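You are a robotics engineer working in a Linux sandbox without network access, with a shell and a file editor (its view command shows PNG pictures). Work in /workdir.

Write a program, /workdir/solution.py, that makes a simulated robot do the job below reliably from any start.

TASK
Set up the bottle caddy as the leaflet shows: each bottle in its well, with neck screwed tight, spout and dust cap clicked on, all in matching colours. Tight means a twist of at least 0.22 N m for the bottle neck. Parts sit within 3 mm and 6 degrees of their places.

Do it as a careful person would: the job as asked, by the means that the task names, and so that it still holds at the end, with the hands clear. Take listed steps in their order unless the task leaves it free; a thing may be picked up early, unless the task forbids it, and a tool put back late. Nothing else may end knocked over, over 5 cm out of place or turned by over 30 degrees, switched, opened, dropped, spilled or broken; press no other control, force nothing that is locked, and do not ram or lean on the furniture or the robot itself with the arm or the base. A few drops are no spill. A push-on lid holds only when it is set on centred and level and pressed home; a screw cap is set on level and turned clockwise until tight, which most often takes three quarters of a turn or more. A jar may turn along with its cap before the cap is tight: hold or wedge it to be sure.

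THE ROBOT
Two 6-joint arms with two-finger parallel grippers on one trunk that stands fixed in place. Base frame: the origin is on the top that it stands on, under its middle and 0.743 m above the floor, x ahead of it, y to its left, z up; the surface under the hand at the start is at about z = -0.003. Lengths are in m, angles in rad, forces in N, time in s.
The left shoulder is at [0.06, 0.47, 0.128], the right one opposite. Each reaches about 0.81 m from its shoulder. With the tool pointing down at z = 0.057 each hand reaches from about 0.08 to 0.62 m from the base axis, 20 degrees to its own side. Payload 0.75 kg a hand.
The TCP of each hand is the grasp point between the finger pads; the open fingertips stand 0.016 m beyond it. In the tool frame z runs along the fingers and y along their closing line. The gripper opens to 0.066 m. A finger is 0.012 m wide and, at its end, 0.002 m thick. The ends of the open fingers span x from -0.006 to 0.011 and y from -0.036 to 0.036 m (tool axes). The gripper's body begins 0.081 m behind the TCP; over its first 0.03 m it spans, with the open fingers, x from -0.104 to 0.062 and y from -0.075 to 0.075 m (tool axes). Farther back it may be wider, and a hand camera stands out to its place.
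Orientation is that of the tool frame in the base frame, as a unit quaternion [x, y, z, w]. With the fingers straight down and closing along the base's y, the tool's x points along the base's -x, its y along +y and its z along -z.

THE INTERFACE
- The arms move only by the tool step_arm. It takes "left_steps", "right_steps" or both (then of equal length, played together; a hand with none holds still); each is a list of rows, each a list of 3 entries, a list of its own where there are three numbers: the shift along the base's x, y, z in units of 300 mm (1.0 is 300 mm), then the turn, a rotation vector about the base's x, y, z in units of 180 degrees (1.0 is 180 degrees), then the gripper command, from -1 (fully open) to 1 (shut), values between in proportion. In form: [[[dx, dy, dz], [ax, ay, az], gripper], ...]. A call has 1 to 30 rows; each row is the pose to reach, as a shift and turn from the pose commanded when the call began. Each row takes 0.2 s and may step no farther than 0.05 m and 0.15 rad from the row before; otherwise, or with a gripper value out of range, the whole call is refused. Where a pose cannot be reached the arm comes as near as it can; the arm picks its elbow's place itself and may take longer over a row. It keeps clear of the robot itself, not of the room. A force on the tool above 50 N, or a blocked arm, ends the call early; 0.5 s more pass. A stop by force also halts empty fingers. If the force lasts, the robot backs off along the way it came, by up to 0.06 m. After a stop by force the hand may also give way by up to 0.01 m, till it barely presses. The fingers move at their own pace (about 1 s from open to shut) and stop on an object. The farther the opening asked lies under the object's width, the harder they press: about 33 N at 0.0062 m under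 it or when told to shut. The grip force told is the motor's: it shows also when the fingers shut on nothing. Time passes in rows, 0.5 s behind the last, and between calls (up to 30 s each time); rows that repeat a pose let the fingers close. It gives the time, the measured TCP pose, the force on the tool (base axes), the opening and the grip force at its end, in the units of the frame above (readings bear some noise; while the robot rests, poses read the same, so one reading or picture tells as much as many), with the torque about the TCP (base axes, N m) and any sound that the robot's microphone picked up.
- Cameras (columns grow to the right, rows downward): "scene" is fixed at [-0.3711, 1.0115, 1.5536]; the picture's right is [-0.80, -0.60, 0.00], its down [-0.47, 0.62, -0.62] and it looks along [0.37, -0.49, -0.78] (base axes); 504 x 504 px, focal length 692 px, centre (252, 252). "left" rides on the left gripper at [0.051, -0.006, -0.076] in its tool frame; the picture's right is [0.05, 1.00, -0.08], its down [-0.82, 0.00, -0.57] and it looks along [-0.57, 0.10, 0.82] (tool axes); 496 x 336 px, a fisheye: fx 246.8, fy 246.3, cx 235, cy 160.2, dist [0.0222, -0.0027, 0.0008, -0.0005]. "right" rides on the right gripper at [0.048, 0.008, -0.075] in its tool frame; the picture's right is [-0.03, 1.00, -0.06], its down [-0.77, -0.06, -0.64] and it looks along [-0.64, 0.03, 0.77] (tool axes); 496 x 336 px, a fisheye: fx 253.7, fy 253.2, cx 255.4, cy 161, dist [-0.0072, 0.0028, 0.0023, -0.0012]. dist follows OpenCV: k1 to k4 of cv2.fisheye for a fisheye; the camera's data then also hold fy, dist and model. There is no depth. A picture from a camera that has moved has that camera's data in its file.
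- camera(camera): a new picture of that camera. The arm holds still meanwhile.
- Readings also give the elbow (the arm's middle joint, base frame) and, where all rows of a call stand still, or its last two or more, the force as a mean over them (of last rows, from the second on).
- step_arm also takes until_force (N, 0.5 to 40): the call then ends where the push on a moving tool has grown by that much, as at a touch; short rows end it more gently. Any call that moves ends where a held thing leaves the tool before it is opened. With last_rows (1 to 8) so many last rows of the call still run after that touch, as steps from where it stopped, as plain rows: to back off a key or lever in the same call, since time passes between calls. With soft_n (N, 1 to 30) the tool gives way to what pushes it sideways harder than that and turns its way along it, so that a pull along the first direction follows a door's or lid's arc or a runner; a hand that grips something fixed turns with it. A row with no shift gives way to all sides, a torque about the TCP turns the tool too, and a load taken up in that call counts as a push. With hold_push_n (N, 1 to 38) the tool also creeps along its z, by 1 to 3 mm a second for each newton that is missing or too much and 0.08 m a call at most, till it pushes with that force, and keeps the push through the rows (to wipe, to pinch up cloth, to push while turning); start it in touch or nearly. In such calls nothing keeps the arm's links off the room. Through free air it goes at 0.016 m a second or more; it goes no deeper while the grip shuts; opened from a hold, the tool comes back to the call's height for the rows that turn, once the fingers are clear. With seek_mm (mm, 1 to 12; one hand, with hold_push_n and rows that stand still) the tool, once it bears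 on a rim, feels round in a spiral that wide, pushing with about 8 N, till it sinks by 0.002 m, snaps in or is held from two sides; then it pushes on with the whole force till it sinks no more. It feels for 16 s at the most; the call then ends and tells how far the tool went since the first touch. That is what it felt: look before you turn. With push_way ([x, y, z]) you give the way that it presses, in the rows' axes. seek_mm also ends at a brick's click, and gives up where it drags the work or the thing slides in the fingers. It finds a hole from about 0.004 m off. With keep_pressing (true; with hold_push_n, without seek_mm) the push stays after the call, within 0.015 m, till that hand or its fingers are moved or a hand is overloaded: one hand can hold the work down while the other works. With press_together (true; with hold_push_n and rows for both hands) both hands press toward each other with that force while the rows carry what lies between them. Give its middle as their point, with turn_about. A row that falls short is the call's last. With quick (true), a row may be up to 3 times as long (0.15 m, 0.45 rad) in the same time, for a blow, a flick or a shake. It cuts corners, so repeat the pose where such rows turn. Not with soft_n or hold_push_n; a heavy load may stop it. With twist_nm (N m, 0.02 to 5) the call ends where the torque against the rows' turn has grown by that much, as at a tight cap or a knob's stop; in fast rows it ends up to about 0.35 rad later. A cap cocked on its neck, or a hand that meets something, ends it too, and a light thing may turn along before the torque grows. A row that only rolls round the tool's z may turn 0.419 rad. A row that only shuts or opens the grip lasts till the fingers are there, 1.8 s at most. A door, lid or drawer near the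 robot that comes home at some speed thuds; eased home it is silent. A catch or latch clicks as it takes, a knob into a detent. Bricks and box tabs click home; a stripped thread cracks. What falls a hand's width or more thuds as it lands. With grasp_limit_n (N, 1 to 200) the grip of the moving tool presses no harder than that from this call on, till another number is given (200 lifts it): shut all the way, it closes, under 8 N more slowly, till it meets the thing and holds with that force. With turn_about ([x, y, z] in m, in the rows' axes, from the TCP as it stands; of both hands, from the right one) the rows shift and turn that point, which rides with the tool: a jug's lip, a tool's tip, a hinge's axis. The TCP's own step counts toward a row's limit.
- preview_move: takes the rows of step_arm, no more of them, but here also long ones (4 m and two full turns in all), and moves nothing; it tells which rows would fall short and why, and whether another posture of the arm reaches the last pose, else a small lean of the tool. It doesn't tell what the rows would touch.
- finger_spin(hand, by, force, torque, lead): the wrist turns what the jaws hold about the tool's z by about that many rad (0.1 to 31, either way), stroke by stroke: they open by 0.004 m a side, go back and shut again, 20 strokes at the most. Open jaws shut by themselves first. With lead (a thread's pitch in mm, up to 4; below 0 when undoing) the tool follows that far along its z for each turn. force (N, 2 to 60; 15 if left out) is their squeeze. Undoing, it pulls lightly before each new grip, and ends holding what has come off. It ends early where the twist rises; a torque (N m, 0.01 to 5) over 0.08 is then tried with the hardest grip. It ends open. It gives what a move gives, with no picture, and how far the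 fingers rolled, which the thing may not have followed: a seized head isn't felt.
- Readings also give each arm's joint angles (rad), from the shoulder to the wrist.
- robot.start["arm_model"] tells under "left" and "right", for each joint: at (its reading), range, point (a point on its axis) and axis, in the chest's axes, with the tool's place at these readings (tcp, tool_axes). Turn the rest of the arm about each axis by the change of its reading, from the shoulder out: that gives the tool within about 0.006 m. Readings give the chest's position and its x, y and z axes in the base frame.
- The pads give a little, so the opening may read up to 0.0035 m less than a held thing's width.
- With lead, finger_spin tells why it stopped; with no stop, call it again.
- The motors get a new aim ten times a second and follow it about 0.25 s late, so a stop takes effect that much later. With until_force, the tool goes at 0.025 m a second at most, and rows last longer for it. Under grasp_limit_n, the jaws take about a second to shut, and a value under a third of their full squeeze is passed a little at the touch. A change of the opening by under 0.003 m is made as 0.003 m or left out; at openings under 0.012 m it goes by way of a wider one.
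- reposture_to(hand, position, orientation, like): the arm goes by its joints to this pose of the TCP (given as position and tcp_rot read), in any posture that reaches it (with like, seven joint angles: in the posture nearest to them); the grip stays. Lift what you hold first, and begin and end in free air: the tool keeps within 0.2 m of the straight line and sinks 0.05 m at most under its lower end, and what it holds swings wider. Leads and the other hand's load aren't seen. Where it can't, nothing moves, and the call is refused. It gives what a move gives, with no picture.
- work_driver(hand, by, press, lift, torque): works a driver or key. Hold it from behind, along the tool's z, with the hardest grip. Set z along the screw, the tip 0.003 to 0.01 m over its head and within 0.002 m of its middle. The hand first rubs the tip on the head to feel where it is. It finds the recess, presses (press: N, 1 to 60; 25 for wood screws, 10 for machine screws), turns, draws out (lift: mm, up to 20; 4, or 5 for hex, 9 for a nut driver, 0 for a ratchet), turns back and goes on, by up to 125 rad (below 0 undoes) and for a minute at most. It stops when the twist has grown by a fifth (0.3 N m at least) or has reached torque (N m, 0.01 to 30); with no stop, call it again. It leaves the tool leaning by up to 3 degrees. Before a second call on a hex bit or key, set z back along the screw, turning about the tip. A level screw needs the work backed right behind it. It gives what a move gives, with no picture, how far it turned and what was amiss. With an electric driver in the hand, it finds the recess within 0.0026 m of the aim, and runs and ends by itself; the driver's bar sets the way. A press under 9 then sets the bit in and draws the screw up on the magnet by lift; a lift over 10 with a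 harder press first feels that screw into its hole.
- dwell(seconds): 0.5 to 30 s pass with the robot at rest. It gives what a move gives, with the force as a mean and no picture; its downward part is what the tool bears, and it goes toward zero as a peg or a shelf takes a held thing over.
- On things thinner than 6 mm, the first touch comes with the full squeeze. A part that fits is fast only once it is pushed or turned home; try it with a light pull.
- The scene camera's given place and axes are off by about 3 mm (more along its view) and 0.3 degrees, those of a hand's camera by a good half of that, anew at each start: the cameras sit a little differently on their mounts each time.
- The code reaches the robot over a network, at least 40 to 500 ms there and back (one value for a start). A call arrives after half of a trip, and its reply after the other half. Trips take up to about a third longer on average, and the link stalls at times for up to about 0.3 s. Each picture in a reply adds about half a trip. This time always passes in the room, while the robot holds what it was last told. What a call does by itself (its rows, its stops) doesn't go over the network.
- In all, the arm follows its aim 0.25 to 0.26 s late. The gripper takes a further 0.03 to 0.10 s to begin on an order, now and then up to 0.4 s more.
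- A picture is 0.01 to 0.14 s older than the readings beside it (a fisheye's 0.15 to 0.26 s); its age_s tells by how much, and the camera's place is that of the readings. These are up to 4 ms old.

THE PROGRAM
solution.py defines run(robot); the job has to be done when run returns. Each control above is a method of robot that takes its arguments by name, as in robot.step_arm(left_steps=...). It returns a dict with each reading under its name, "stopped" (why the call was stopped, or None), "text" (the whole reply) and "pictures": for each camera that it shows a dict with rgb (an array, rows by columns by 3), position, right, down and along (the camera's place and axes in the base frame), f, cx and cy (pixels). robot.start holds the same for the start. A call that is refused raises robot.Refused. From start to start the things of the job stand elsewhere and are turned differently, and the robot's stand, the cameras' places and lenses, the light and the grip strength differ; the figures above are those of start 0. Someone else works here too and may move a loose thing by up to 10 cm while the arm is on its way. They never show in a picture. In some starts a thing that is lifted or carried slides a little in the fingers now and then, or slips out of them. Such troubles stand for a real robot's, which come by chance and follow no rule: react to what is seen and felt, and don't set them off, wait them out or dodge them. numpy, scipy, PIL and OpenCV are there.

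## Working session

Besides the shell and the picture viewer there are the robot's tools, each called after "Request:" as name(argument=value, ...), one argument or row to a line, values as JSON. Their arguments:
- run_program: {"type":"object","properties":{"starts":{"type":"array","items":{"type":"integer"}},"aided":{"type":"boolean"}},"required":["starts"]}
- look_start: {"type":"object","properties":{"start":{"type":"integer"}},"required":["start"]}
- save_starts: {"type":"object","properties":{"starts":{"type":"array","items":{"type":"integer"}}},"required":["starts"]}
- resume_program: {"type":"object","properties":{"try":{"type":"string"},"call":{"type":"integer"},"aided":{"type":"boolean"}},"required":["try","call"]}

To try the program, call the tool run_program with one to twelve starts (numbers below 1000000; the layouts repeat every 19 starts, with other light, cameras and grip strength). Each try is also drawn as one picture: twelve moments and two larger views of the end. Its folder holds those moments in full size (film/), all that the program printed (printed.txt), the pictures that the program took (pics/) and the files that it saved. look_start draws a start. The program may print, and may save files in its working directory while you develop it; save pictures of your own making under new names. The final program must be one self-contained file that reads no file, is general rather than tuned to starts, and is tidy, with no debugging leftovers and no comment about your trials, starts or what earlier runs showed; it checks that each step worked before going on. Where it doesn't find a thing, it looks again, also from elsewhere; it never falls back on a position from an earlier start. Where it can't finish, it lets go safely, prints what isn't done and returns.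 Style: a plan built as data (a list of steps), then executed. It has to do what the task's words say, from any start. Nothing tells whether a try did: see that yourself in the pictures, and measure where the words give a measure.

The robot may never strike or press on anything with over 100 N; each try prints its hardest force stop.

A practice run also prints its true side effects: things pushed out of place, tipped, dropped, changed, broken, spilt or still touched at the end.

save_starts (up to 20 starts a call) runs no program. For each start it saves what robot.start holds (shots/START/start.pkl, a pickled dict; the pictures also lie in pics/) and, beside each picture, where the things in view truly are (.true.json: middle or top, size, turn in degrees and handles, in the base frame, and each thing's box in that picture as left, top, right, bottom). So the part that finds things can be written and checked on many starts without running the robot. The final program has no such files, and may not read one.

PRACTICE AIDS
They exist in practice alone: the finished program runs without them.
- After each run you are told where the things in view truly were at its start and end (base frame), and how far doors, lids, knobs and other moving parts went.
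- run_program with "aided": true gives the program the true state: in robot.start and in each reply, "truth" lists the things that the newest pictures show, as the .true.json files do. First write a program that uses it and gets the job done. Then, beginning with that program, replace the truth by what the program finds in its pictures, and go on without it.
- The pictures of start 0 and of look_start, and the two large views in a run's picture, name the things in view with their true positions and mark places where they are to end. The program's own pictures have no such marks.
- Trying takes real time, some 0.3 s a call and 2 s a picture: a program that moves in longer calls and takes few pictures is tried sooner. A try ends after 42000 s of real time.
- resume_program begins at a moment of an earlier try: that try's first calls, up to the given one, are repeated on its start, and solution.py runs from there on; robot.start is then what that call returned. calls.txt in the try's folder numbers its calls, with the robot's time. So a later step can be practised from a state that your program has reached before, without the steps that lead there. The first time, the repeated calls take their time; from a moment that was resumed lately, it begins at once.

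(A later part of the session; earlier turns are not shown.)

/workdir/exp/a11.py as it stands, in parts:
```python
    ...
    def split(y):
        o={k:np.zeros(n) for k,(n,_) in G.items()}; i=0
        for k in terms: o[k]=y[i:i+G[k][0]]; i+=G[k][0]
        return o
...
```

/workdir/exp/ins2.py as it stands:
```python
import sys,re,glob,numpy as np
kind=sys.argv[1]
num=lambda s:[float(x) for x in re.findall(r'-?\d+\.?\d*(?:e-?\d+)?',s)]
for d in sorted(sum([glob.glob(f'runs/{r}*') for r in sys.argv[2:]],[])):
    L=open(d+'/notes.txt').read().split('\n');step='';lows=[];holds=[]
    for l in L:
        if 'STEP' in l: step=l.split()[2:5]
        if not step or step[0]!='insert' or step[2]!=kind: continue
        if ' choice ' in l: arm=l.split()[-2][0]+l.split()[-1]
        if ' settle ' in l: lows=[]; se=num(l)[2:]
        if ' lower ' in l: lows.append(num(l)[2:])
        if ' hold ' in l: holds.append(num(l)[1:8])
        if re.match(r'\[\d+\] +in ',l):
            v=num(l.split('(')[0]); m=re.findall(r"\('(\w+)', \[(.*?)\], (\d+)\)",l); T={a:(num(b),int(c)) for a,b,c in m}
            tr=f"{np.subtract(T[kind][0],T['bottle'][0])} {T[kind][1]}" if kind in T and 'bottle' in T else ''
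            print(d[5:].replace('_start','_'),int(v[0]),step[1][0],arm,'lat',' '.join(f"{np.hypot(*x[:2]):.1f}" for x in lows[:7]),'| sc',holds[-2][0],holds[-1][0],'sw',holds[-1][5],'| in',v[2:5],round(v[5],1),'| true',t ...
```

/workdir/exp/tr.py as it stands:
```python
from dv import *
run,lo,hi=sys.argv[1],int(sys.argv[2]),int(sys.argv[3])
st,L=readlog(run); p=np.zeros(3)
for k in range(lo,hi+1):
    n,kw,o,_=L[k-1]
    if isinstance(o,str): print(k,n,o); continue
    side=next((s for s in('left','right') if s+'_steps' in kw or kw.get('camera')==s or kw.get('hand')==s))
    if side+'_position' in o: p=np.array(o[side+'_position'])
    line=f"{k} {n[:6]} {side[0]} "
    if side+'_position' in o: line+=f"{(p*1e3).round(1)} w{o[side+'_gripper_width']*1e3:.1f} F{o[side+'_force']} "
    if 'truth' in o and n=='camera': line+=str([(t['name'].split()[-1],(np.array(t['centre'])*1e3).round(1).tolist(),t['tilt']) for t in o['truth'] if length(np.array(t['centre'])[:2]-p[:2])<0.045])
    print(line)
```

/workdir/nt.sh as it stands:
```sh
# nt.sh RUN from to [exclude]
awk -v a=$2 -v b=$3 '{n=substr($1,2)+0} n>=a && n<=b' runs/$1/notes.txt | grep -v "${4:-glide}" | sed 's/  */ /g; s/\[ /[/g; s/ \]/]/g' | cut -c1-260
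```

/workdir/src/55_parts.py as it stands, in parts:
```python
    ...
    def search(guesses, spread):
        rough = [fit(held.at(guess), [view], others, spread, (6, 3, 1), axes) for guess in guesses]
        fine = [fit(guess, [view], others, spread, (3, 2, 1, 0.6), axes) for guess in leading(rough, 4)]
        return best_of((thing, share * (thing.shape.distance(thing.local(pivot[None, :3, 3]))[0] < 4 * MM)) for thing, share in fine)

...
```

```bash
cd /workdir && sh nt.sh 033_start58 1205 1242 "glide\|settle\|eased\|drift\|\] orange bottle" | cut -c1-200; sh nt.sh 033_start58 1752 1903 "glide\|settle\|eased\|drift\|\] orange bottle\|lower\|found" | cut -c1-200;  sh nt.sh 033_start58 2043 2263 "glide\|settle\|eased\|drift\|\] [a-z]* bottle 0\|\] [a-z]* neck 0\|lower\|found" | cut -c1-200
```

```text
[1207] lower 12.85 [0.2 0.1 13.6] [-1. 1.7 4.3]
[1208] lower 8.848 [1.7 1.8 9.3] [0.4 -0.4 5.7]
[1209] lower 4.848 [1.5 2.1 8.8] [1. 1.8 14.2]
[1213] slid? 0.5043 0.5857 0.5399
[1213] hold orange bottle 0.5 [-0.1 0. 0.1] [-0.1 -0.2 0.] #303
[1214] in 9.848 [2. 1.4 19.1] 0.2746 ([('bottle', [310, 48, 68], 179)], array([303.8, 51.2, 80.9]))
[1215] SETBACK insert orange bottle the orange bottle does not go in
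[1215] choice orange bottle [7.3, 24.3, 36.0] left 8
[1219] hold orange bottle 0.6 [-0.2 0. 0.2] [-0. -0.2 -0.1] #304
[1221] choice orange bottle [7.3, 24.3, 36.0] left 8
[1225] slid? 0.5211 0.5893 0.6019
[1225] hold orange bottle 0.52 [-0.2 0. -0.2] [-0.1 -1.1 -0.2] #305
[1227] choice orange bottle [7.4, 24.3, 36.0] left 9
[1231] hold orange bottle 0.6 [0.2 -0. -0.4] [0. 0.1 -0.2] #306
[1242] orange bottle 0.015 [0.2742 0.0529 0.0626] 1 0.127
[1242] orange bottle 0.015 [0.2607 -0.1417 0.0615] 1 0.2346
[1242] orange bottle 0 [0.1686 0.03 0.0464] 0 0
[1242] orange bottle 0 [0.2815 0.0588 0.0465] 1 0.0999
[1242] orange bottle 0 [0.2626 -0.1557 0.0459] 1 0.1956
[1242] orange bottle 0.015 [0.2911 0.0604 0.0343] 0 0
[1242] orange bottle 0.015 [0.2574 -0.1665 0.0367] 1 0.1125
[1242] orange bottle 0 [0.1769 0.0268 0.0191] 0 0
[1242] orange bottle 0 [0.3446 -0.2628 0.0193] 0 0
[1242] relocate orange bottle [0.0, 0.02, 0.23] [0.1292 0.1397 0.0766] [0.2607 -0.1417 0.0615] [-0.0001 -0.0005 1.] ['#307', '#308', '#309']
[1242] STEP insert orange bottle checkpoint 1242
[1752] None
[1752] caddy [0.2966 -0.0154 -0.0031] [0.0171 -0.0316 -5.3429] 0.9338 0.6092
[1752] orange bottle 0.015 [0.3135 -0.0995 0.0604] 7 0.1376
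[1752] orange bottle 0 [0.1706 0.0354 0.0464] 0 0
[1752] orange bottle 0 [0.1801 -0.4244 0.0463] 0 0
[1752] orange bottle 0 [0.3119 -0.0913 0.0466] 0 0
[1752] orange bottle 0.015 [0.3135 -0.0995 0.0604] 7 0.1376
[1752] orange bottle 0.015 [0.3666 -0.4048 0.0606] 7 0.1499
[1752] orange bottle 0.015 [0.3322 0.045 0.0674] 7 0.09589
[1752] orange bottle 0.015 [0.2724 0.0554 0.0619] 7 0.07228
[1752] orange bottle 0.015 [0.3406 -0.3397 0.062] 7 0.1438
[1752] orange bottle 0.015 [0.3204 -0.0248 0.0576] 7 0.2225
[1752] orange bottle 0.015 [0.3211 0.1596 0.0606] 7 0.03984
[1752] orange bottle 0 [0.1706 0.0354 0.0464] 0 0
[1752] orange bottle 0 [0.1801 -0.4244 0.0463] 0 0
[1752] orange bottle 0 [0.3119 -0.0913 0.0466] 0 0
[1752] orange bottle 0 [0.3614 -0.4065 0.0473] 7 0.1257
[1752] orange bottle 0 [0.3258 0.0522 0.047] 7 0.1622
[1752] orange bottle 0 [0.3197 -0.0167 0.0467] 0 0
[1752] orange bottle 0 [0.28 0.0568 0.0478] 7 0.09432
[1752] orange bottle 0 [0.3473 -0.3425 0.0455] 7 0.1347
[1752] orange bottle 0 [0.3202 0.1461 0.0452] 7 0.08253
[1752] orange bottle 0.015 [0.3135 -0.0995 0.0604] 7 0.1376
[1752] orange bottle 0.015 [0.3666 -0.4048 0.0606] 7 0.1499
[1752] orange bottle 0.015 [0.3322 0.045 0.0674] 7 0.09589
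[1752] orange bottle 0.015 [0.2724 0.0554 0.0619] 7 0.07228
[1752] orange bottle 0 [0.1706 0.0354 0.0464] 0 0
[1752] orange bottle 0 [0.1801 -0.4244 0.0463] 0 0
[1752] orange bottle 0 [0.3119 -0.0913 0.0466] 0 0
[1752] orange bottle 0 [0.3614 -0.4065 0.0473] 7 0.1257
[1752] orange bottle 0 [0.3258 0.0522 0.047] 7 0.1622
[1752] orange bottle 0 [0.3197 -0.0167 0.0467] 0 0
[1752] orange bottle 0.015 [0.319 -0.0899 0.0343] 0 0
[1752] orange bottle 0.015 [0.3665 -0.4072 0.0329] 7 0.06564
[1752] orange bottle 0.015 [0.3422 0.0593 0.0344] 0 0
[1752] orange bottle 0.015 [0.3503 -0.3409 0.0259] 7 0.116
[1752] orange bottle 0 [0.3562 -0.3665 0.0135] 7 0
[1752] orange bottle 0 [0.379 -0.4274 0.0194] 0 0
[1752] orange bottle 0 [0.3387 0.0718 0.0194] 0 0
[1752] orange bottle 0 [0.3231 -0.0103 0.0193] 0 0
[1752] orange bottle 0 [0.32 -0.0811 0.0193] 0 0
[1752] orange bottle 0 [0.1845 0.037 0.0191] 0 0
[1752] SETBACK insert orange bottle the orange bottle is nowhere to be seen
[1752] choice orange bottle [6.8, 24.3, 36.0] left 10
[1757] slid? 0.5223 0.5269 0.6257
[1757] hold orange bottle 0.52 [-0. -0. -0.3] [0. -0.2 0.1] #331
[1759] choice orange bottle [6.8, 24.3, 36.0] left 10
[1763] slid? 0.5328 0.5193 0.5631
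[1763] hold orange bottle 0.53 [0. -0. -0.2] [-0. 0.1 0.2] #332
[1765] choice orange bottle [6.8, 24.3, 36.0] left 10
[1769] slid? 0.1782 0.388 0.5328
[1769] swung? 0.1782 0.3444 0.5328
[1769] hold orange bottle 0.18 [-0. -0.1 1.] [-0. 0.3 0.] #333
[1838] None
[1838] caddy [0.2966 -0.0153 -0.0031] [0.0057 -0.0178 -5.346] 0.934 0.6146
[1838] orange bottle 0.015 [0.3154 -0.0957 0.0624] 7 0.1589
[1838] orange bottle 0 [0.171 0.0352 0.0464] 0 0
[1838] orange bottle 0 [0.1799 -0.4236 0.0463] 0 0
[1838] orange bottle 0 [0.3118 -0.0907 0.0466] 0 0
[1838] orange bottle 0.015 [0.3154 -0.0957 0.0624] 7 0.1589
[1838] orange bottle 0.015 [0.3691 -0.4047 0.0625] 7 0.1659
[1838] orange bottle 0.015 [0.2713 0.0543 0.0635] 7 0.06724
[1838] orange bottle 0.015 [0.3186 -0.2838 0.0624] 7 0.1082
[1838] orange bottle 0.015 [0.3403 -0.3574 0.0603] 7 0.1268
[1838] orange bottle 0.015 [0.3215 0.1616 0.0597] 7 0.04489
[1838] orange bottle 0.015 [0.3219 -0.0396 0.0643] 7 0.1739
[1838] orange bottle 0 [0.171 0.0352 0.0464] 0 0
[1838] orange bottle 0 [0.1799 -0.4236 0.0463] 0 0
[1838] orange bottle 0 [0.3118 -0.0907 0.0466] 0 0
[1838] orange bottle 0 [0.3641 -0.4135 0.0485] 7 0.1353
[1838] orange bottle 0 [0.2797 0.0561 0.0471] 7 0.09742
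[1838] orange bottle 0 [0.3266 0.0614 0.0475] 7 0.1569
[1838] orange bottle 0 [0.3322 -0.302 0.0499] 7 0.1371
[1838] orange bottle 0 [0.3159 0.1477 0.0471] 7 0.05655
[1838] orange bottle 0 [0.2876 -0.1757 0.047] 7 0.0862
[1838] orange bottle 0.015 [0.3154 -0.0957 0.0624] 7 0.1589
[1838] orange bottle 0.015 [0.3691 -0.4047 0.0625] 7 0.1659
[1838] orange bottle 0.015 [0.2713 0.0543 0.0635] 7 0.06724
[1838] orange bottle 0.015 [0.3186 -0.2838 0.0624] 7 0.1082
[1838] orange bottle 0 [0.171 0.0352 0.0464] 0 0
[1838] orange bottle 0 [0.1799 -0.4236 0.0463] 0 0
[1838] orange bottle 0 [0.3118 -0.0907 0.0466] 0 0
[1838] orange bottle 0 [0.3641 -0.4135 0.0485] 7 0.1353
[1838] orange bottle 0 [0.2797 0.0561 0.0471] 7 0.09742
[1838] orange bottle 0 [0.3266 0.0614 0.0475] 7 0.1569
[1838] orange bottle 0.015 [0.3209 -0.0849 0.0343] 0 0
[1838] orange bottle 0.015 [0.3566 -0.3676 0.0238] 7 0.1145
[1838] orange bottle 0.015 [0.2953 0.0598 0.0343] 0 0
[1838] orange bottle 0.015 [0.3283 0.1481 0.0344] 0 0
[1838] orange bottle 0 [0.3658 -0.3669 0.0194] 0 0
[1838] orange bottle 0 [0.3198 -0.0731 0.0193] 0 0
[1838] orange bottle 0 [0.3365 0.0786 0.0194] 0 0
[1838] orange bottle 0 [0.3777 -0.4269 0.0194] 0 0
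[1838] orange bottle 0 [0.1929 -0.4304 0.019] 0 0
[1838] orange bottle 0 [0.3273 0.1366 0.0194] 0 0
[1838] relocate orange bottle [0.0, 0.0, 0.0] [0.3574 0.3993 0.2551] [0.3574 0.3993 0.2551] [-0.1725 -0.0252 0.9847] []
[1838] STEP insert green neck checkpoint 1838
[1838] choice green neck [inf, 3.6] right -30
[1842] refit green neck 1 0.8 [-1.4 1.4 -1.1] [-0. 0. -0.6] #334
[1844] refit green neck 2 0.82 [0. -0.1 0.3] [-0. 0. -0.4] #335
[1846] refit green neck 2 0.81 [0.1 -0.3 0.6] [0. 0. -0.3] #336
[1848] took green neck 44.1 44.18 12.5 2.167 [-4.4 -0.2 -0.5]
[1850] hold green neck 0.75 [0. -0.3 -0.5] [-0.2 -1. 0.1] #337
[1852] pushed? 0.2665 0.2669
[1852] caddy 0.27 [-0.3 -0.8 0.] -5.154
[1854] hold green neck 0.74 [-0. -0. 0.2] [0. 0.4 -0.] #338
[1854] refit green bottle 1 0.74 [-0.5 -0.6 0.7] [0. 0. -0.8] #339
[1858] hold green neck 0.72 [0.1 -0.1 -0.1] [0.1 -0.2 -0.1] #340
[1858] refit green bottle 1 0.73 [0.3 0.1 -0.1] [0. 0. -0.3] #341
[1863] hold green neck 0.71 [0.1 0. -0.1] [-0. -0. 0.] #342
[1863] refit green bottle 1 0.79 [0.2 -0.1 0.7] [-0. 0. 0.1] #343
[1877] hold green neck 0.71 [-0.5 0. 0.3] [0.1 0.8 -0.1] #344
[1878] in 2 [0.4 3.1 2.9] 0.2122 ([('bottle', [317, 123, 64], 1), ('neck', [317, 124, 129], 1)], array([310.5, 126.4, 129.]))
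[1880] hold green neck 0.72 [0.1 -0.1 0.1] [0. -1.4 -0.] #345
[1880] refit green bottle 1 0.36 [1. 3.1 1.1] [-0. -0. -0.] #346
[1884] hold green neck 0.74 [0. -0. -0.1] [-0. 0.1 0.] #347
[1884] refit green bottle 1 0.53 [1.2 1.8 2.] [-0. -0. 0.8] #348
[1889] hold green neck 0.75 [-0.6 0.1 0.3] [0.2 2.9 -0.1] #349
[1889] refit green bottle 1 0.38 [0.3 0.4 -1.7] [-0. -0. -0.8] #350
[1900] hold green neck 0.75 [-0.8 -0. 0.3] [-0.2 7. 0.2] #351
[1901] in 2 [1.7 2.9 5.9] 5.398 ([('bottle', [321, 125, 67], 5), ('neck', [322, 131, 132], 5)], array([316.1, 133.9, 131.9]))
[1903] hold green neck 0.8 [0. -0.1 0.] [-0.3 0.6 0.2] #352
[1903] refit green bottle 1 0.13 [2.6 2. -0.2] [-0. 0. -0.4] #353
[1903] SETBACK insert green neck the green bottle is not where it should be
[1903] choice orange bottle [9.4, 24.3, 36.0] left 10
[2043] seated 0.78 [0.6 -0.1 -0.5] 1.47 #378 ([('bottle', [304, -23, 64], 0), ('neck', [304, -23, 124], 0)], array([299.5, -20.4, 124.5]))
[2043] STEP insert yellow neck checkpoint 2043
[2043] choice yellow neck [5.5, 1.6] right -7
[2047] refit yellow neck 1 0.65 [0.1 1.3 -1.9] [0. 0. -0.7] #379
[2049] SETBACK insert yellow neck the right hand has met something
[2056] yellow neck 0.015 [0.3656 -0.3397 0.0342] 1 0
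[2056] yellow neck 0 [0.1808 -0.2012 0.0182] 3 0.5702
[2056] yellow neck 0.015 [0.3633 -0.3387 0.03] 0 0
[2056] yellow neck 0 [0.1852 -0.1976 0.0138] 3 0.2228
[2056] yellow neck 0.015 [0.3667 -0.3392 0.0317] 1 0.02416
[2056] yellow neck 0 [0.1837 -0.2012 0.0169] 3 0.1754
[2056] yellow neck 0.015 [0.3626 -0.3297 0.0336] 1 0
[2056] yellow neck 0 [0.1826 -0.2005 0.0126] 3 0.1629
[2056] relocate yellow neck [0.58, 0.0, 0.57] [0.1816 -0.1996 0.0163] [0.1808 -0.2012 0.0183] [0.0182 0.0204 0.9996] ['#380', '#381', '#382']
[2056] STEP insert green neck checkpoint 2056
[2125] None
[2125] caddy [0.2985 -0.0143 -0.0032] [-0.0181 0.1234 -6.3362] 0.9334 0.734
[2125] orange bottle 0.015 [0.3155 -0.0945 0.0627] 7 0.2044
[2125] orange bottle 0 [0.1689 0.041 0.0435] 7 0.06044
[2125] orange bottle 0 [0.3412 -0.3207 0.0455] 7 0.1526
[2125] orange bottle 0 [0.1803 -0.424 0.0463] 0 0
[2125] copper jigger 0 [0.1707 0.033 0.036] 7 0.461
[2125] copper jigger 0 [0.1797 -0.3995 0.0359] 7 0.04593
[2125] copper jigger 0 [0.2729 0.0415 0.0371] 0 0
[2125] green neck 0 [0.3222 -0.5127 0.0177] 7 0.004733
[2125] green neck 0 [0.2981 -0.2918 0.0184] 7 0.2596
[2125] green neck 0 [0.1824 0.2912 0.0166] 7 0.002508
[2125] orange bottle 0.015 [0.3155 -0.0945 0.0627] 7 0.2044
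[2125] orange bottle 0.015 [0.332 -0.3119 0.0629] 7 0.1383
[2125] orange bottle 0.015 [0.3701 -0.4028 0.0607] 7 0.1421
[2125] orange bottle 0.015 [0.2751 0.0519 0.0603] 7 0.1132
[2125] orange bottle 0.015 [0.3207 0.1572 0.0627] 7 0.07561
[2125] orange bottle 0.015 [0.3248 -0.0182 0.0639] 7 0.1683
[2125] orange bottle 0 [0.1689 0.041 0.0435] 7 0.06044
[2125] orange bottle 0 [0.3412 -0.3207 0.0455] 7 0.1526
[2125] orange bottle 0 [0.1803 -0.424 0.0463] 0 0
[2125] orange bottle 0 [0.3119 -0.0956 0.0466] 0 0
[2125] orange bottle 0 [0.3688 -0.4163 0.0462] 7 0.1633
[2125] orange bottle 0 [0.1349 0.0687 0.0593] 7 0.7242
[2125] copper jigger 0.015 [0.3343 -0.0029 0.0559] 7 0.1099
[2125] copper jigger 0.015 [0.3055 0.0529 0.0528] 7 0.01652
[2125] copper jigger 0.015 [0.2719 -0.0207 0.0522] 7 0.114
[2125] copper jigger 0.015 [0.2497 -0.1412 0.0526] 7 0.08978
[2125] copper jigger 0 [0.1708 0.0329 0.0361] 7 0.527
[2125] copper jigger 0 [0.1797 -0.3995 0.0359] 7 0.04593
[2125] copper jigger 0 [0.2729 0.0415 0.0371] 0 0
[2125] copper jigger 0 [0.5044 0.438 0.0373] 7 0.002005
[2125] copper jigger 0 [0.332 -0.0053 0.0372] 0 0
[2125] copper jigger 0 [0.3196 0.1653 0.0358] 7 0.04526
[2125] copper jigger 0 [0.2571 -0.1484 0.0382] 7 0.04743
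[2125] copper jigger 0 [0.3246 -0.0942 0.0347] 7 0.09101
[2125] copper jigger 0 [0.4191 -0.1389 0.0372] 7 0.001697
[2125] green neck 0 [0.3222 -0.5127 0.0177] 7 0.004733
[2125] green neck 0 [0.2981 -0.2918 0.0184] 7 0.2596
[2125] green neck 0 [0.1824 0.2912 0.0166] 7 0.002508
[2125] green neck 0 [0.2405 -0.2475 0.0235] 7 0.1902
[2125] green neck 0 [0.267 -0.2721 0.0144] 7 0.1529
[2125] green neck 0 [0.3222 -0.5127 0.0177] 7 0.004733
[2125] green neck 0 [0.2981 -0.2918 0.0184] 7 0.2596
[2125] green neck 0 [0.1824 0.2912 0.0166] 7 0.002508
[2125] green neck 0 [0.2405 -0.2475 0.0235] 7 0.1902
[2125] green neck 0 [0.267 -0.2721 0.0144] 7 0.1529
[2125] green neck 0 [0.3015 -0.295 0.0207] 7 0.7115
[2125] choice green neck [inf, 11.5, inf, 10.7] right -97
[2129] refit green neck 1 0.56 [0.3 -0.4 0.5] [-1. -1.3 0.7] #383
[2131] refit green neck 2 0.55 [-0. -0.3 0.1] [-1. -1.3 0.1] #384
[2133] refit green neck 2 0.48 [-0.4 -0. 0.3] [-0.5 -0.7 0.] #385
[2135] took green neck 43.7 44.18 12.4 0 [-0.4 -1.2 -0.1]
[2137] slid? 0.4121 0.4345 0.58
[2137] hold green neck 0.41 [0.5 -0.2 -0.5] [0. 0. 0.1] #386
[2137] choice green neck [inf, 9.5, 24.2, 36.0] right -98
[2141] slid? 0.4275 0.4291 0.522
[2141] hold green neck 0.43 [1.1 0.2 0.5] [-0. 4.9 -0.] #387
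[2151] refit green neck 1 0.44 [2. 0.7 -0.4] [0.6 -0. 1.3] #388
[2151] choice green neck [inf, 4.2] right -45
[2155] refit green neck 1 0.78 [0.4 1. -1.4] [-1.1 -0.1 1.] #389
[2158] refit green neck 2 0.73 [-0.1 -0.6 0.6] [0. 0. -0.4] #390
[2163] refit green neck 2 0.73 [-0.2 -0.2 -0.2] [1. 0.1 -0.] #391
[2165] took green neck 43.7 44.18 12.7 0 [-5.5 1.3 0.4]
[2167] hold green neck 0.73 [0.2 -0.1 -0.3] [0.1 -1.1 -0.1] #392
[2170] pushed? 0 0.03793
[2170] caddy 0 [0. 0. 0.] -6.325
[2172] hold green neck 0.69 [0.1 0.2 0.3] [0. 2.3 -0.] #393
[2172] refit green bottle 1 0.31 [7.7 1.3 -0.1] [-0. -0. 1.] #394
[2177] hold green neck 0.7 [0.1 0.1 -0.1] [-0.1 -0.3 0.2] #395
[2177] refit green bottle 1 0.23 [0.7 2.1 -2.1] [0. 0. 0.3] #396
[2181] SETBACK insert green neck the right hand has met something
[2181] choice green neck [8.8, 25.2, 36.0] right -46
[2184] robot: step_arm ['stopped in row 9 (right hand): the force on the tool passed its limit at 50 N (the readings are from after the stop); the commanded pose is now the measured one']
[2185] choice green neck [8.8, 25.2, 36.0] right -46
[2189] choice green neck [8.8, 25.2, 36.0] right -46
[2193] slid? 0.116 0.1893 0.7003
[2193] swung? 0.116 0.239 0.7003
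[2193] hold green neck 0.12 [-0.8 0.2 -0.8] [0. -0.8 -0.] #397
[2263] None
[2263] caddy [0.2984 -0.0139 -0.0033] [0.0068 0.1253 -6.5045] 0.93 0.4728
[2263] orange bottle 0.015 [0.3179 0.1518 0.0605] 7 0.06934
[2263] orange bottle 0 [0.3175 0.1477 0.0467] 0 0
[2263] orange bottle 0 [0.1659 0.0363 0.0441] 7 0.01364
[2263] orange bottle 0 [0.1351 0.0688 0.0582] 6 0.5607
[2263] copper jigger 0.015 [0.3362 -0.0075 0.0515] 7 0.05081
[2263] copper jigger 0 [0.1708 0.033 0.0349] 7 0.1137
[2263] copper jigger 0 [0.506 0.4351 0.0373] 7 0.001383
[2263] copper jigger 0 [0.279 0.0398 0.0358] 7 0
[2263] green neck 0 [0.182 0.2907 0.0171] 7 0.001434
[2263] green neck 0 [0.4217 -0.0665 0.019] 7 0
[2263] green neck 0 [0.4723 -0.1601 0.0187] 7 0
[2263] orange neck 0.015 [0.3207 0.1571 0.0328] 7 0.03639
[2263] orange neck 0 [0.5219 0.4482 0.0173] 7 0.003381
[2263] orange neck 0 [0.1683 0.0412 0.0176] 7 0.02594
[2263] orange neck 0 [0.1381 0.0703 0.0174] 7 0.02525
[2263] yellow neck 0 [0.3376 0.4266 0.0168] 7 0.003041
[2263] yellow neck 0 [0.1751 -0.2028 0.0158] 7 0.01104
[2263] green spout 0 [0.4496 -0.2658 -0.0087] 7 0.003238
[2263] green spout 0 [0.4715 -0.1935 0.0163] 7 0.004052
[2263] green spout 0 [0.429 -0.3798 -0.0003] 7 0.004729
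[2263] orange spout 0.015 [0.273 0.3832 0.026] 7 0.1755
[2263] orange spout 0.015 [0.2622 0.0465 0.017] 7 0.1417
[2263] orange spout 0 [0.5381 0.455 0.0085] 0 0
[2263] orange spout 0 [0.1709 0.0209 0.0137] 7 0.08442
[2263] orange spout 0 [0.4244 -0.1796 0.0088] 7 0.02133
[2263] red spout 0 [0.5995 0.3563 0.0086] 0 0
[2263] red spout 0 [0.2039 0.0245 0.0303] 7 0.09708
[2263] red spout 0 [0.14 -0.0091 0.0112] 7 0.009141
[2263] yellow spout 0 [0.156 -0.1988 0.0054] 7 0.01037
[2263] yellow spout 0 [0.181 -0.1656 -0.0072] 7 0.002558
[2263] yellow spout 0 [0.1529 -0.2117 0.0069] 7 0.00957
[2263] orange bottle 0.015 [0.3179 0.1518 0.0605] 7 0.06934
[2263] orange bottle 0.015 [0.3277 -0.0545 0.0619] 7 0.01996
[2263] orange bottle 0.015 [0.2768 0.0531 0.0579] 7 0.06002
[2263] orange bottle 0.015 [0.3258 0.0292 0.0564] 7 0.04585
[2263] orange bottle 0.015 [0.3245 -0.2846 0.0628] 7 0
[2263] orange bottle 0 [0.3175 0.1477 0.0467] 0 0
[2263] orange bottle 0 [0.1659 0.0363 0.0441] 7 0.01364
[2263] orange bottle 0 [0.1351 0.0688 0.0582] 6 0.5607
[2263] orange bottle 0 [0.3241 -0.0691 0.0462] 7 0.01325
[2263] orange bottle 0 [0.282 0.0528 0.0473] 7 0.1047
[2263] orange bottle 0 [0.3207 0.0191 0.0442] 7 0.05217
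[2263] orange bottle 0 [0.3298 -0.3071 0.0471] 7 0
[2263] orange bottle 0 [0.1772 -0.3919 0.0467] 6 0
[2263] orange bottle 0 [0.3229 -0.2447 0.0468] 7 0
[2263] copper jigger 0.015 [0.3362 -0.0075 0.0515] 7 0.05015
[2263] copper jigger 0.015 [0.2979 0.0486 0.0539] 7 0.01538
[2263] copper jigger 0.015 [0.2515 -0.1393 0.0542] 7 0.002403
[2263] copper jigger 0.015 [0.3403 0.049 0.0529] 7 0.01335
[2263] copper jigger 0 [0.1709 0.0331 0.0354] 7 0.1374
[2263] copper jigger 0 [0.506 0.4351 0.0373] 7 0.001383
[2263] copper jigger 0 [0.279 0.0398 0.0358] 7 0
[2263] copper jigger 0 [0.3326 -0.0139 0.0363] 7 0.02732
[2263] copper jigger 0 [0.3267 0.1512 0.0344] 7 0
[2263] copper jigger 0 [0.2648 -0.1522 0.039] 7 0.001947
[2263] copper jigger 0 [0.3509 0.0458 0.0371] 7 0.01276
[2263] copper jigger 0 [0.27 -0.0113 0.0355] 7 0
[2263] copper jigger 0 [0.1668 -0.3768 0.0369] 7 0.0003498
[2263] green neck 0 [0.182 0.2907 0.0171] 7 0.001434
[2263] green neck 0 [0.4217 -0.0665 0.019] 7 0
[2263] green neck 0 [0.4723 -0.1601 0.0187] 7 0
[2263] green neck 0 [0.5105 -0.4164 0.0181] 7 0.001908
[2263] orange neck 0.015 [0.3207 0.1571 0.0328] 7 0.03639
[2263] orange neck 0.015 [0.2693 0.0507 0.0334] 7 0.02587
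[2263] orange neck 0.015 [0.3316 -0.0584 0.0342] 7 0.01668
[2263] orange neck 0.015 [0.3361 0.0434 0.0315] 7 0
[2263] orange neck 0.015 [0.2692 -0.1521 0.0326] 7 0.01538
[2263] orange neck 0 [0.5219 0.4482 0.0173] 7 0.003367
[2263] orange neck 0 [0.1686 0.0412 0.0163] 7 0.05221
[2263] orange neck 0 [0.3271 -0.0681 0.0189] 7 0.01007
[2263] orange neck 0 [0.4184 -0.1569 0.0197] 7 0.001018
[2263] orange neck 0 [0.3436 0.0994 0.0182] 7 0.006082
[2263] orange neck 0 [0.1767 -0.3978 0.0185] 7 0.002805
[2263] orange neck 0 [0.3266 -0.2561 0.0187] 7 0
[2263] orange neck 0 [0.2222 0.4109 0.018] 7 0.06269
[2263] orange neck 0 [0.3378 0.0454 0.0183] 7 0.006966
[2263] yellow neck 0 [0.3376 0.4266 0.0168] 7 0.003041
[2263] yellow neck 0 [0.1751 -0.2028 0.0158] 7 0.01104
[2263] green spout 0.015 [0.2674 -0.1349 0.0193] 7 0.02386
[2263] green spout 0.015 [0.2943 0.1076 0.0229] 0 0
[2263] green spout 0 [0.4496 -0.2658 -0.0087] 7 0.003238
[2263] green spout 0 [0.4715 -0.1935 0.0163] 7 0.004052
[2263] green spout 0 [0.429 -0.3798 -0.0003] 7 0.004729
[2263] green spout 0 [0.169 -0.159 0.003] 7 0.00944
[2263] green spout 0 [0.1833 0.3018 0.0081] 7 0.002439
[2263] green spout 0 [0.4425 -0.1659 0.0036] 7 0.01735
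[2263] green spout 0 [0.1962 -0.0204 0.0078] 7 0.00495
[2263] green spout 0 [0.2064 -0.1018 0.0066] 7 0.007553
[2263] green spout 0 [0.4486 -0.062 0.0078] 7 0
[2263] orange spout 0.015 [0.273 0.3832 0.026] 7 0.1755
[2263] orange spout 0.015 [0.2622 0.0465 0.017] 7 0.1417
[2263] orange spout 0.015 [0.2803 0.3449 0.0268] 7 0.1651
[2263] orange spout 0.015 [0.3262 0.0462 0.0186] 7 0
[2263] orange spout 0.015 [0.3267 -0.0927 0.0175] 7 0.0352
[2263] orange spout 0 [0.5381 0.455 0.0085] 0 0
[2263] orange spout 0 [0.1551 0.033 0.0083] 7 0.1296
[2263] orange spout 0 [0.4244 -0.1796 0.0088] 7 0.02133
[2263] orange spout 0 [0.2238 0.4594 -0.0004] 7 0.6214
[2263] red spout 0 [0.5995 0.3563 0.0086] 0 0
[2263] red spout 0 [0.2039 0.0245 0.0303] 7 0.09708
[2263] red spout 0 [0.1395 -0.0082 0.0101] 7 0.0118
[2263] red spout 0 [0.1492 0.0007 0.0254] 7 0.02226
[2263] yellow spout 0 [0.156 -0.1988 0.0054] 7 0.01037
[2263] yellow spout 0 [0.181 -0.1656 -0.0072] 7 0.002558
[2263] yellow spout 0 [0.1529 -0.2117 0.0069] 7 0.00957
[2263] copper jigger 0.015 [0.3362 -0.0075 0.0515] 7 0.05015
[2263] copper jigger 0.015 [0.2979 0.0486 0.0539] 7 0.01538
[2263] copper jigger 0.015 [0.2515 -0.1393 0.0542] 7 0.002403
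[2263] copper jigger 0 [0.1709 0.0331 0.0354] 7 0.1374
[2263] copper jigger 0 [0.506 0.4351 0.0373] 7 0.001383
[2263] copper jigger 0 [0.279 0.0398 0.0358] 7 0
[2263] copper jigger 0 [0.3326 -0.0139 0.0363] 7 0.02732
[2263] copper jigger 0 [0.3267 0.1512 0.0344] 7 0
[2263] copper jigger 0 [0.2648 -0.1522 0.039] 7 0.001947
[2263] copper jigger 0.015 [0.2662 0.0273 0.0244] 7 0.07624
[2263] copper jigger 0.015 [0.316 0.1433 0.0026] 7 0
[2263] copper jigger 0.015 [0.2682 -0.1535 0.0315] 7 0.006364
[2263] copper jigger 0.015 [0.3409 0.0389 0.0161] 7 0.101
[2263] copper jigger 0 [0.5303 0.4522 0.0059] 7 0
[2263] copper jigger 0 [0.1679 0.0414 0.025] 7 0.05229
[2263] copper jigger 0 [0.2762 0.0178 0.015] 0 0
[2263] copper jigger 0 [0.4234 -0.1641 0.0153] 7 0.0007922
[2263] copper jigger 0 [0.3377 0.0459 0.0151] 0 0
[2263] copper jigger 0 [0.1465 0.0124 0.0036] 7 0.1049
[2263] copper jigger 0.015 [0.3373 -0.0065 0.0535] 7 0.03995
[2263] copper jigger 0.015 [0.2993 0.0459 0.0522] 7 0.0241
[2263] copper jigger 0.015 [0.255 -0.1334 0.052] 7 0.003786
[2263] copper jigger 0 [0.1706 0.031 0.0384] 7 0.08701
[2263] copper jigger 0 [0.2838 0.0399 0.0372] 7 0.04988
[2263] copper jigger 0 [0.3324 -0.0147 0.0374] 7 0.01373
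[2263] copper jigger 0 [0.323 0.1464 0.0351] 7 0
[2263] copper jigger 0 [0.5124 0.4241 0.0371] 7 0.00139
[2263] copper jigger 0 [0.2665 -0.1483 0.0371] 7 0.002267
[2263] green neck 0 [0.182 0.2907 0.0171] 7 0.001434
[2263] green neck 0 [0.4217 -0.0665 0.019] 7 0
[2263] green neck 0 [0.4723 -0.1601 0.0187] 7 0
[2263] green neck 0 [0.5105 -0.4164 0.0181] 7 0.001908
[2263] green neck 0 [0.1773 0.2981 0.017] 7 0.002927
[2263] green neck 0 [0.4274 -0.0739 0.0173] 7 0
[2263] green neck 0 [0.4776 -0.1547 0.016] 7 0
[2263] green neck 0 [0.5038 -0.424 0.0108] 7 0.002488
[2263] green neck 0 [0.1759 0.2999 0.0131] 7 0.003146
[2263] green neck 0 [0.4232 -0.0602 0.0204] 7 0
[2263] green neck 0 [0.4772 -0.1574 0.0166] 7 0
[2263] green neck 0 [0.5028 -0.4161 0.0179] 7 0.002611
[2263] green neck 0 [0.1847 0.292 0.0184] 7 0.002677
[2263] green neck 0 [0.4251 -0.0659 0.0189] 7 0
[2263] green neck 0 [0.4739 -0.1597 0.019] 7 0
[2263] green neck 0 [0.5063 -0.4126 0.0189] 7 0.0006327
[2263] orange neck 0.015 [0.3207 0.1571 0.0328] 7 0.03639
[2263] orange neck 0.015 [0.2693 0.0507 0.0334] 7 0.02587
[2263] orange neck 0.015 [0.3316 -0.0584 0.0342] 7 0.01668
[2263] orange neck 0.015 [0.3361 0.0434 0.0315] 7 0
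[2263] orange neck 0 [0.5219 0.4482 0.0173] 7 0.003367
[2263] orange neck 0 [0.1686 0.0412 0.0163] 7 0.05221
[2263] orange neck 0 [0.3271 -0.0681 0.0189] 7 0.01007
[2263] orange neck 0 [0.4184 -0.1569 0.0197] 7 0.001018
[2263] orange neck 0 [0.3436 0.0994 0.0182] 7 0.006082
[2263] orange neck 0 [0.1767 -0.3978 0.0185] 7 0.002805
[2263] orange neck 0.015 [0.3212 0.1562 0.0264] 7 0.05699
[2263] orange neck 0.015 [0.2758 0.0456 0.0219] 7 0
[2263] orange neck 0.015 [0.3227 -0.0632 0.0213] 7 0.04432
[2263] orange neck 0.015 [0.3375 0.0456 0.0235] 7 0.07787
[2263] orange neck 0 [0.5322 0.4576 -0.0047] 7 0
[2263] orange neck 0 [0.1733 0.0418 0.0194] 7 0.04843
[2263] orange neck 0 [0.4243 -0.1653 0.0129] 7 0.0008191
[2263] orange neck 0 [0.3185 -0.0679 0.0134] 7 0
[2263] orange neck 0 [0.3321 0.0394 0.0137] 7 0
[2263] orange neck 0 [0.18 -0.4006 0.0154] 7 0.001245
[2263] orange neck 0.015 [0.3197 0.1582 0.0246] 7 0.04843
[2263] orange neck 0.015 [0.2826 0.046 0.0156] 7 0
[2263] orange neck 0.015 [0.3249 -0.0622 0.033] 7 0.03129
[2263] orange neck 0.015 [0.3404 0.0498 0.0304] 7 0.04748
[2263] orange neck 0 [0.536 0.4499 -0.0014] 7 0.01334
[2263] orange neck 0 [0.1711 0.0397 0.0174] 7 0.0403
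[2263] orange neck 0 [0.321 -0.0699 0.0153] 7 0
[2263] orange neck 0 [0.4244 -0.1532 0.0102] 7 0.001846
[2263] orange neck 0 [0.2755 0.0502 0.019] 0 0
[2263] orange neck 0 [0.1759 -0.3998 0.0152] 7 0.002453
[2263] orange neck 0.015 [0.3211 0.1564 0.032] 7 0.0448
[2263] orange neck 0.015 [0.2659 0.0492 0.0338] 7 0.03138
[2263] orange neck 0.015 [0.3251 -0.0607 0.0335] 7 0.01913
[2263] orange neck 0.015 [0.3392 0.0533 0.0337] 7 0.01479
[2263] orange neck 0 [0.5293 0.4495 0.0192] 7 0.002943
[2263] orange neck 0 [0.1684 0.0403 0.0181] 7 0.03327
[2263] orange neck 0 [0.3201 -0.0711 0.0185] 7 0
[2263] orange neck 0 [0.2742 0.0467 0.0186] 0 0
[2263] orange neck 0 [0.4175 -0.1596 0.0189] 7 0.001066
[2263] orange neck 0 [0.1742 -0.3963 0.0182] 7 0.004472
[2263] yellow neck 0 [0.3376 0.4266 0.0168] 7 0.003041
[2263] yellow neck 0 [0.1751 -0.2028 0.0158] 7 0.01104
[2263] yellow neck 0 [0.3287 0.4277 0.0041] 7 0.009638
[2263] yellow neck 0 [0.171 -0.2016 0.014] 7 0.006242
[2263] yellow neck 0 [0.3337 0.4354 0.0112] 7 0.01873
[2263] yellow neck 0 [0.1725 -0.195 0.0152] 7 0.008261
[2263] yellow neck 0 [0.331 0.4331 0.0164] 7 0.004284
[2263] yellow neck 0 [0.1785 -0.1988 0.0183] 7 0.006419
[2263] green spout 0 [0.4496 -0.2658 -0.0087] 7 0.003238
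[2263] green spout 0 [0.4715 -0.1935 0.0163] 7 0.004052
[2263] green spout 0 [0.429 -0.3798 -0.0003] 7 0.004729
[2263] green spout 0 [0.169 -0.159 0.003] 7 0.00944
[2263] green spout 0 [0.1833 0.3018 0.0081] 7 0.002439
[2263] green spout 0 [0.4425 -0.1659 0.0036] 7 0.01735
[2263] green spout 0.015 [0.3074 0.1445 0.0229] 7 0
[2263] green spout 0.015 [0.2966 0.1208 0.0246] 7 0
[2263] green spout 0 [0.1733 0.3104 -0.0007] 7 0
[2263] green spout 0 [0.4575 -0.2484 0.0043] 7 0.00464
[2263] green spout 0 [0.4229 -0.1711 0.0045] 7 0.02118
[2263] green spout 0 [0.4292 -0.3577 -0.0029] 7 0.001645
[2263] green spout 0 [0.4706 -0.2104 0.0087] 7 0.005359
[2263] green spout 0 [0.1867 -0.1439 0.0047] 7 0.01209
[2263] green spout 0 [0.4584 -0.2471 0.0087] 7 0.006476
[2263] green spout 0 [0.4622 -0.1858 0.009] 7 0.003416
[2263] green spout 0 [0.4295 -0.3807 -0.0046] 7 0.004391
[2263] green spout 0 [0.1688 -0.1597 0.0111] 7 0.01036
[2263] green spout 0 [0.1826 0.2996 0.0118] 0 0
[2263] green spout 0 [0.4466 -0.1688 0.0101] 7 0.01386
[2263] green spout 0.015 [0.2812 0.1072 0.0369] 0 0
[2263] green spout 0.015 [0.2857 0.1453 0.037] 0 0
[2263] green spout 0 [0.1785 0.2966 0.0218] 0 0
[2263] green spout 0 [0.4584 -0.2638 0.0207] 7 0.002546
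[2263] green spout 0 [0.4678 -0.202 0.022] 7 0.01386
[2263] green spout 0 [0.4282 -0.3678 0.0229] 7 0.002635
[2263] green spout 0 [0.1754 -0.1426 0.0217] 7 0.00401
[2263] green spout 0 [0.4345 -0.1739 0.0224] 7 0.01394
[2263] red spout 0 [0.5995 0.3563 0.0086] 0 0
[2263] red spout 0 [0.2039 0.0245 0.0303] 7 0.09708
[2263] red spout 0 [0.1395 -0.0082 0.0101] 7 0.0118
[2263] red spout 0 [0.1492 0.0007 0.0254] 7 0.02226
[2263] red spout 0.015 [0.2796 -0.0114 0.0145] 7 0
[2263] red spout 0 [0.5727 0.3622 -0.0028] 7 0.08031
[2263] red spout 0 [0.2028 0.0237 0.0266] 7 0.09285
[2263] red spout 0 [0.1309 -0.001 -0.0031] 7 0.01203
[2263] red spout 0 [0.176 0.009 0.0138] 7 0.02999
[2263] red spout 0 [0.1843 0.0234 0.0199] 7 0.07836
[2263] red spout 0 [0.6004 0.3558 0.0126] 0 0
[2263] red spout 0 [0.1415 -0.0071 0.0148] 7 0.01333
[2263] red spout 0 [0.1726 0.0167 0.0181] 7 0.01757
[2263] red spout 0 [0.5856 0.3566 0.0226] 0 0
[2263] red spout 0 [0.1977 0.026 0.0226] 7 0.04902
[2263] red spout 0 [0.1285 -0.0063 0.0223] 7 0.006508
[2263] red spout 0 [0.158 0.0114 0.0216] 7 0.01624
[2263] yellow spout 0 [0.156 -0.1988 0.0054] 7 0.01037
[2263] yellow spout 0 [0.181 -0.1656 -0.0072] 7 0.002558
[2263] yellow spout 0 [0.1529 -0.2117 0.0069] 7 0.00957
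[2263] yellow spout 0 [0.3406 0.4467 -0.0037] 7 0
[2263] yellow spout 0 [0.1567 -0.199 0.0072] 7 0.01088
[2263] yellow spout 0 [0.1815 -0.1652 0.0014] 7 0.002004
[2263] yellow spout 0 [0.1565 -0.1983 0.0176] 7 0.01105
[2263] yellow spout 0 [0.1683 -0.1868 0.0108] 7 0.005
[2263] yellow spout 0 [0.173 -0.2147 0.0122] 7 0.00275
[2263] yellow spout 0 [0.3383 0.4313 0.0221] 0 0
[2263] yellow spout 0 [0.1668 -0.1982 0.0215] 7 0.009417
[2263] yellow spout 0 [0.1826 -0.1743 0.0224] 7 0.0002508
[2263] yellow spout 0 [0.1663 -0.2259 0.0214] 7 0.001004
[2263] relocate green neck [0.0, 0.0, 0.0] [0.3666 -0.4003 0.2792] [0.3666 -0.4003 0.2792] [0.7154 0.0011 0.6987] []
[2263] STEP insert yellow neck checkpoint 2263
[2263] SETBACK insert yellow neck a hand still holds the green neck
[2263] choice green neck [8.0, 25.2, 36.0] right -46
```

```bash
cd /workdir && sed -i 's/| grep -v "${4:-glide}"/| grep -v "${4:-glide}" | grep -v "^\\[[0-9]*\\]  *[a-z]* [a-z]* 0\\(.015\\)\\? \\["/' nt.sh && sh nt.sh 033_start58 1863 1880 "glide" | cut -c1-160; ./py exp/tr.py 033_start58 1878 1880 | cut -c1-200; ./py exp/tr.py 033_start58 1863 1863 | cut -c1-200
```

```text
[1863] hold green neck 0.71 [0.1 0. -0.1] [-0. -0. 0.] #342
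[1863] refit green bottle 1 0.79 [0.2 -0.1 0.7] [-0. 0. 0.1] #343
[1867] settle 2 [-0.2 1.3 -0.6]
[1868] drift [0.2 -1.3 0.] [1.5 0.9 11.]
[1869] drift [1.5 0.9 0.] [0.2 -0.3 10.2]
[1870] lower 8.648 [0.4 0. 8.8] [0.9 3.2 1.6]
[1871] lower 4.648 [-0.4 0.1 6.7] [-4.6 -9. -1.7]
[1872] lower 0.648 [-0.3 0.6 4.7] [1. 3.6 2.9]
[1873] lower -3.352 [-0.1 0.7 1.3] [1.8 2.5 2.6]
[1874] lower -5.352 [0.2 1.6 1.4] [2.8 4.5 6.1]
[1875] lower -7.352 [0.3 2.6 1.5] [3.9 7.5 11.]
[1876] eased -6.552 [0.3 2.4 1.4] [-3.4 -8.4 1.6]
[1877] hold green neck 0.71 [-0.5 0. 0.3] [0.1 0.8 -0.1] #344
[1878] in 2 [0.4 3.1 2.9] 0.2122 ([('bottle', [317, 123, 64], 1), ('neck', [317, 124, 129], 1)], array([310.5, 126.4, 129.]))
[1880] hold green neck 0.72 [0.1 -0.1 0.1] [0. -1.4 -0.] #345
[1880] refit green bottle 1 0.36 [1. 3.1 1.1] [-0. -0. -0.] #346
1878 camera r []
1879 step_a r [310.  124.7 163.1] w43.9 F[-7.1, -16.0, -5.1] 
1880 camera r [('bottle', [316.0, 121.0, 100.0], 0), ('neck', [315.0, 121.0, 165.0], 0)]
1863 camera r []
```

```bash
cd /workdir && sed -i "s/^    L=open(d+'\/notes.txt')/    if not glob.glob(d+'\/notes.txt'): continue\n    L=open(d+'\/notes.txt')/" exp/ins2.py && python3 exp/ins2.py neck 029 030 031 032 033 | awk '{s=$0; sub(/lat.*\| sc/,"sc",s); print s}' | python3 -c "
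import sys,re
for l in sys.stdin:
    m=[float(x) for x in re.search(r'in \[(.*?)\]',l).group(1).split(',')]
    if (m[0]**2+m[1]**2)**.5>1.9 or m[2]>6.3 or m[2]<2: print(l.strip()[:150])
    else: print('.',end='')
"
```

```text
029_20 424 g r-30 sc 0.62 0.55 sw -1.3 | in [2.7, 4.6, 13.1] 2.7 | true [ 3.  7. 71.] 1
....029_21 614 g r-38 sc 0.69 0.68 sw 0.6 | in [-0.3, 3.1, 3.7] 0.9 | true [ 0.  1. 72.] 1
..029_21 893 y r-7 sc 0.55 0.58 sw 0.1 | in [0.2, 2.7, 5.8] 1.0 | true [ 0.  3. 73.] 2
.029_22 1159 o r-7 sc 0.55 0.55 sw 0.8 | in [-0.5, 2.6, 4.0] 0.4 | true [ 0.  1. 74.] 1
..029_24 620 o r-22 sc 0.52 0.47 sw 0.1 | in [-1.6, 1.3, 5.5] 1.2 | true [ 0.  0. 69.] 0
..........029_29 613 g r-45 sc 0.54 0.55 sw 2.9 | in [2.1, 1.2, 8.0] 2.1 | true [ 2.  1. 77.] 2
.029_29 816 r r-7 sc 0.6 0.6 sw -1.1 | in [0.6, 1.1, 6.5] 1.9 | true [ 0.  0. 76.] 0
029_29 946 y r-7 sc 0.6 0.56 sw -0.0 | in [-0.1, 3.7, 6.3] 0.9 | true [ 0.  3. 76.] 2
..029_30 530 r r-7 sc 0.47 0.5 sw -0.1 | in [-0.7, 2.6, 5.2] 1.0 | true [ 1.  1. 69.] 1
.031_26 393 g l-7 sc 0.6 0.58 sw -0.8 | in [0.5, -1.9, 4.2] 1.1 | true [-1. -2. 76.] 1
..031_26 679 y r-7 sc 0.71 0.64 sw 0.1 | in [1.7, 3.4, 4.6] 0.9 | true [ 0.  2. 76.] 1
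.......031_31 583 y r-7 sc 0.64 0.66 sw -0.7 | in [0.2, 2.2, 3.3] 1.1 | true [ 0.  2. 65.] 1
031_32 427 o r-15 sc 0.6 0.59 sw -0.4 | in [-0.2, -0.5, 12.6] 1.1 | true [ 7. -1. 80.] 1
031_32 447 o r-15 sc 0.6 0.56 sw -0.3 | in [0.7, 1.0, 12.3] 1.1 | true [10.  1. 80.] 0
031_32 465 o r-15 sc 0.59 0.58 sw -0.7 | in [-0.1, -0.4, 11.7] 1.3 | true [ 7.  0. 80.] 0
031_32 485 o r-15 sc 0.57 0.54 sw -0.9 | in [-1.6, 1.6, 3.4] 1.7 | true [ 0. -1. 73.] 0
031_32 536 r r0 sc 0.54 0.55 sw -2.6 | in [0.5, 0.5, 12.4] 1.9 | true [16. -1. 80.] 1
031_32 554 r r0 sc 0.56 0.57 sw -1.9 | in [1.0, 1.6, 13.0] 1.9 | true [18.  0. 80.] 2
031_32 574 r r0 sc 0.61 0.58 sw -0.6 | in [0.4, 1.6, 13.7] 0.6 | true [13.  1. 81.] 2
031_32 808 o l-7 sc 0.65 0.56 sw 0.0 | in [1.0, -4.5, 3.5] 1.9 | true [ 0.  0. 73.] 0
....031_33 504 r r-7 sc 0.7 0.62 sw -0.5 | in [0.8, 2.3, 6.0] 1.0 | true [ 0.  1. 74.] 1
031_33 586 y r-7 sc 0.61 0.63 sw -0.4 | in [0.8, 1.9, 6.1] 1.0 | true [ 1.  2. 74.] 1
.........032_36 314 g r-45 sc 0.62 0.61 sw 2.4 | in [-0.2, 0.4, 6.4] 1.9 | true [ 1.  1. 72.] 1
032_36 407 r r-7 sc 0.49 0.58 sw -3.9 | in [-0.1, -1.7, 6.9] 3.7 | true [ 0. -2. 71.] 2
....032_37 717 y r-7 sc 0.66 0.45 sw -4.1 | in [1.5, 2.7, 5.9] 3.0 | true [ 2.  6. 74.] 8
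032_37 767 g r-22 sc 0.72 0.69 sw 1.2 | in [0.5, -0.8, 9.6] 0.6 | true [ 0.  1. 72.] 1
......032_41 549 r r-7 sc 0.71 0.69 sw 0.2 | in [0.7, 2.1, 5.3] 0.6 | true [ 0.  2. 73.] 2
.032_41 722 g r-22 sc 0.66 0.67 sw 0.6 | in [1.0, 1.9, 4.6] 0.2 | true [ 1.  1. 74.] 1
032_49 393 g r-30 sc 0.8 0.75 sw 2.6 | in [2.1, 0.7, 4.2] 1.5 | true [ 1.  0. 69.] 1
.032_49 582 r r-15 sc 0.55 0.56 sw 0.8 | in [0.6, 3.3, 4.2] 0.2 | true [ 0.  1. 69.] 1
032_49 670 y r-7 sc 0.7 0.69 sw -0.2 | in [-0.5, 2.2, 5.2] 0.9 | true [ 0.  2. 69.] 1
...033_40 675 y r-7 sc 0.64 0.65 sw -0.3 | in [0.6, 2.7, 5.0] 1.0 | true [ 1.  2. 73.] 2
......033_43 530 r r-7 sc 0.54 0.57 sw -1.3 | in [-1.4, -0.0, 7.4] 2.0 | true [ 0.  0. 69.] 0
..033_44 484 o r-30 sc 0.68 0.69 sw 1.8 | in [1.7, 2.6, 3.3] 0.6 | true [ 0.  1. 68.] 1
033_44 508 o r-30 sc 0.69 0.64 sw -0.5 | in [-0.7, 2.7, 8.5] 0.9 | true [ 0.  1. 68.] 0
..033_48 318 g r-45 sc 0.61 0.64 sw 3.4 | in [1.6, 0.4, 7.8] 2.2 | true [ 2.  1. 77.] 1
.033_48 500 r r-7 sc 0.69 0.7 sw -0.2 | in [0.9, 1.9, 6.1] 1.6 | true [ 1.  1. 76.] 1
..033_53 520 o r-15 sc 0.67 0.64 sw -0.3 | in [-0.6, 1.6, 7.8] 1.6 | true [ 0.  0. 65.] 0
...033_56 441 o r-7 sc 0.67 0.68 sw -0.5 | in [0.6, 0.9, 7.3] 2.0 | true [ 0.  0. 72.] 0
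..033_58 1878 g r-30 sc 0.71 0.71 sw 0.8 | in [0.4, 3.1, 2.9] 0.2 | true [ 0.  1. 65.] 1
033_58 1901 g r-30 sc 0.75 0.75 sw 7.0 | in [1.7, 2.9, 5.9] 5.4 | true [ 1.  6. 65.] 5
..
```

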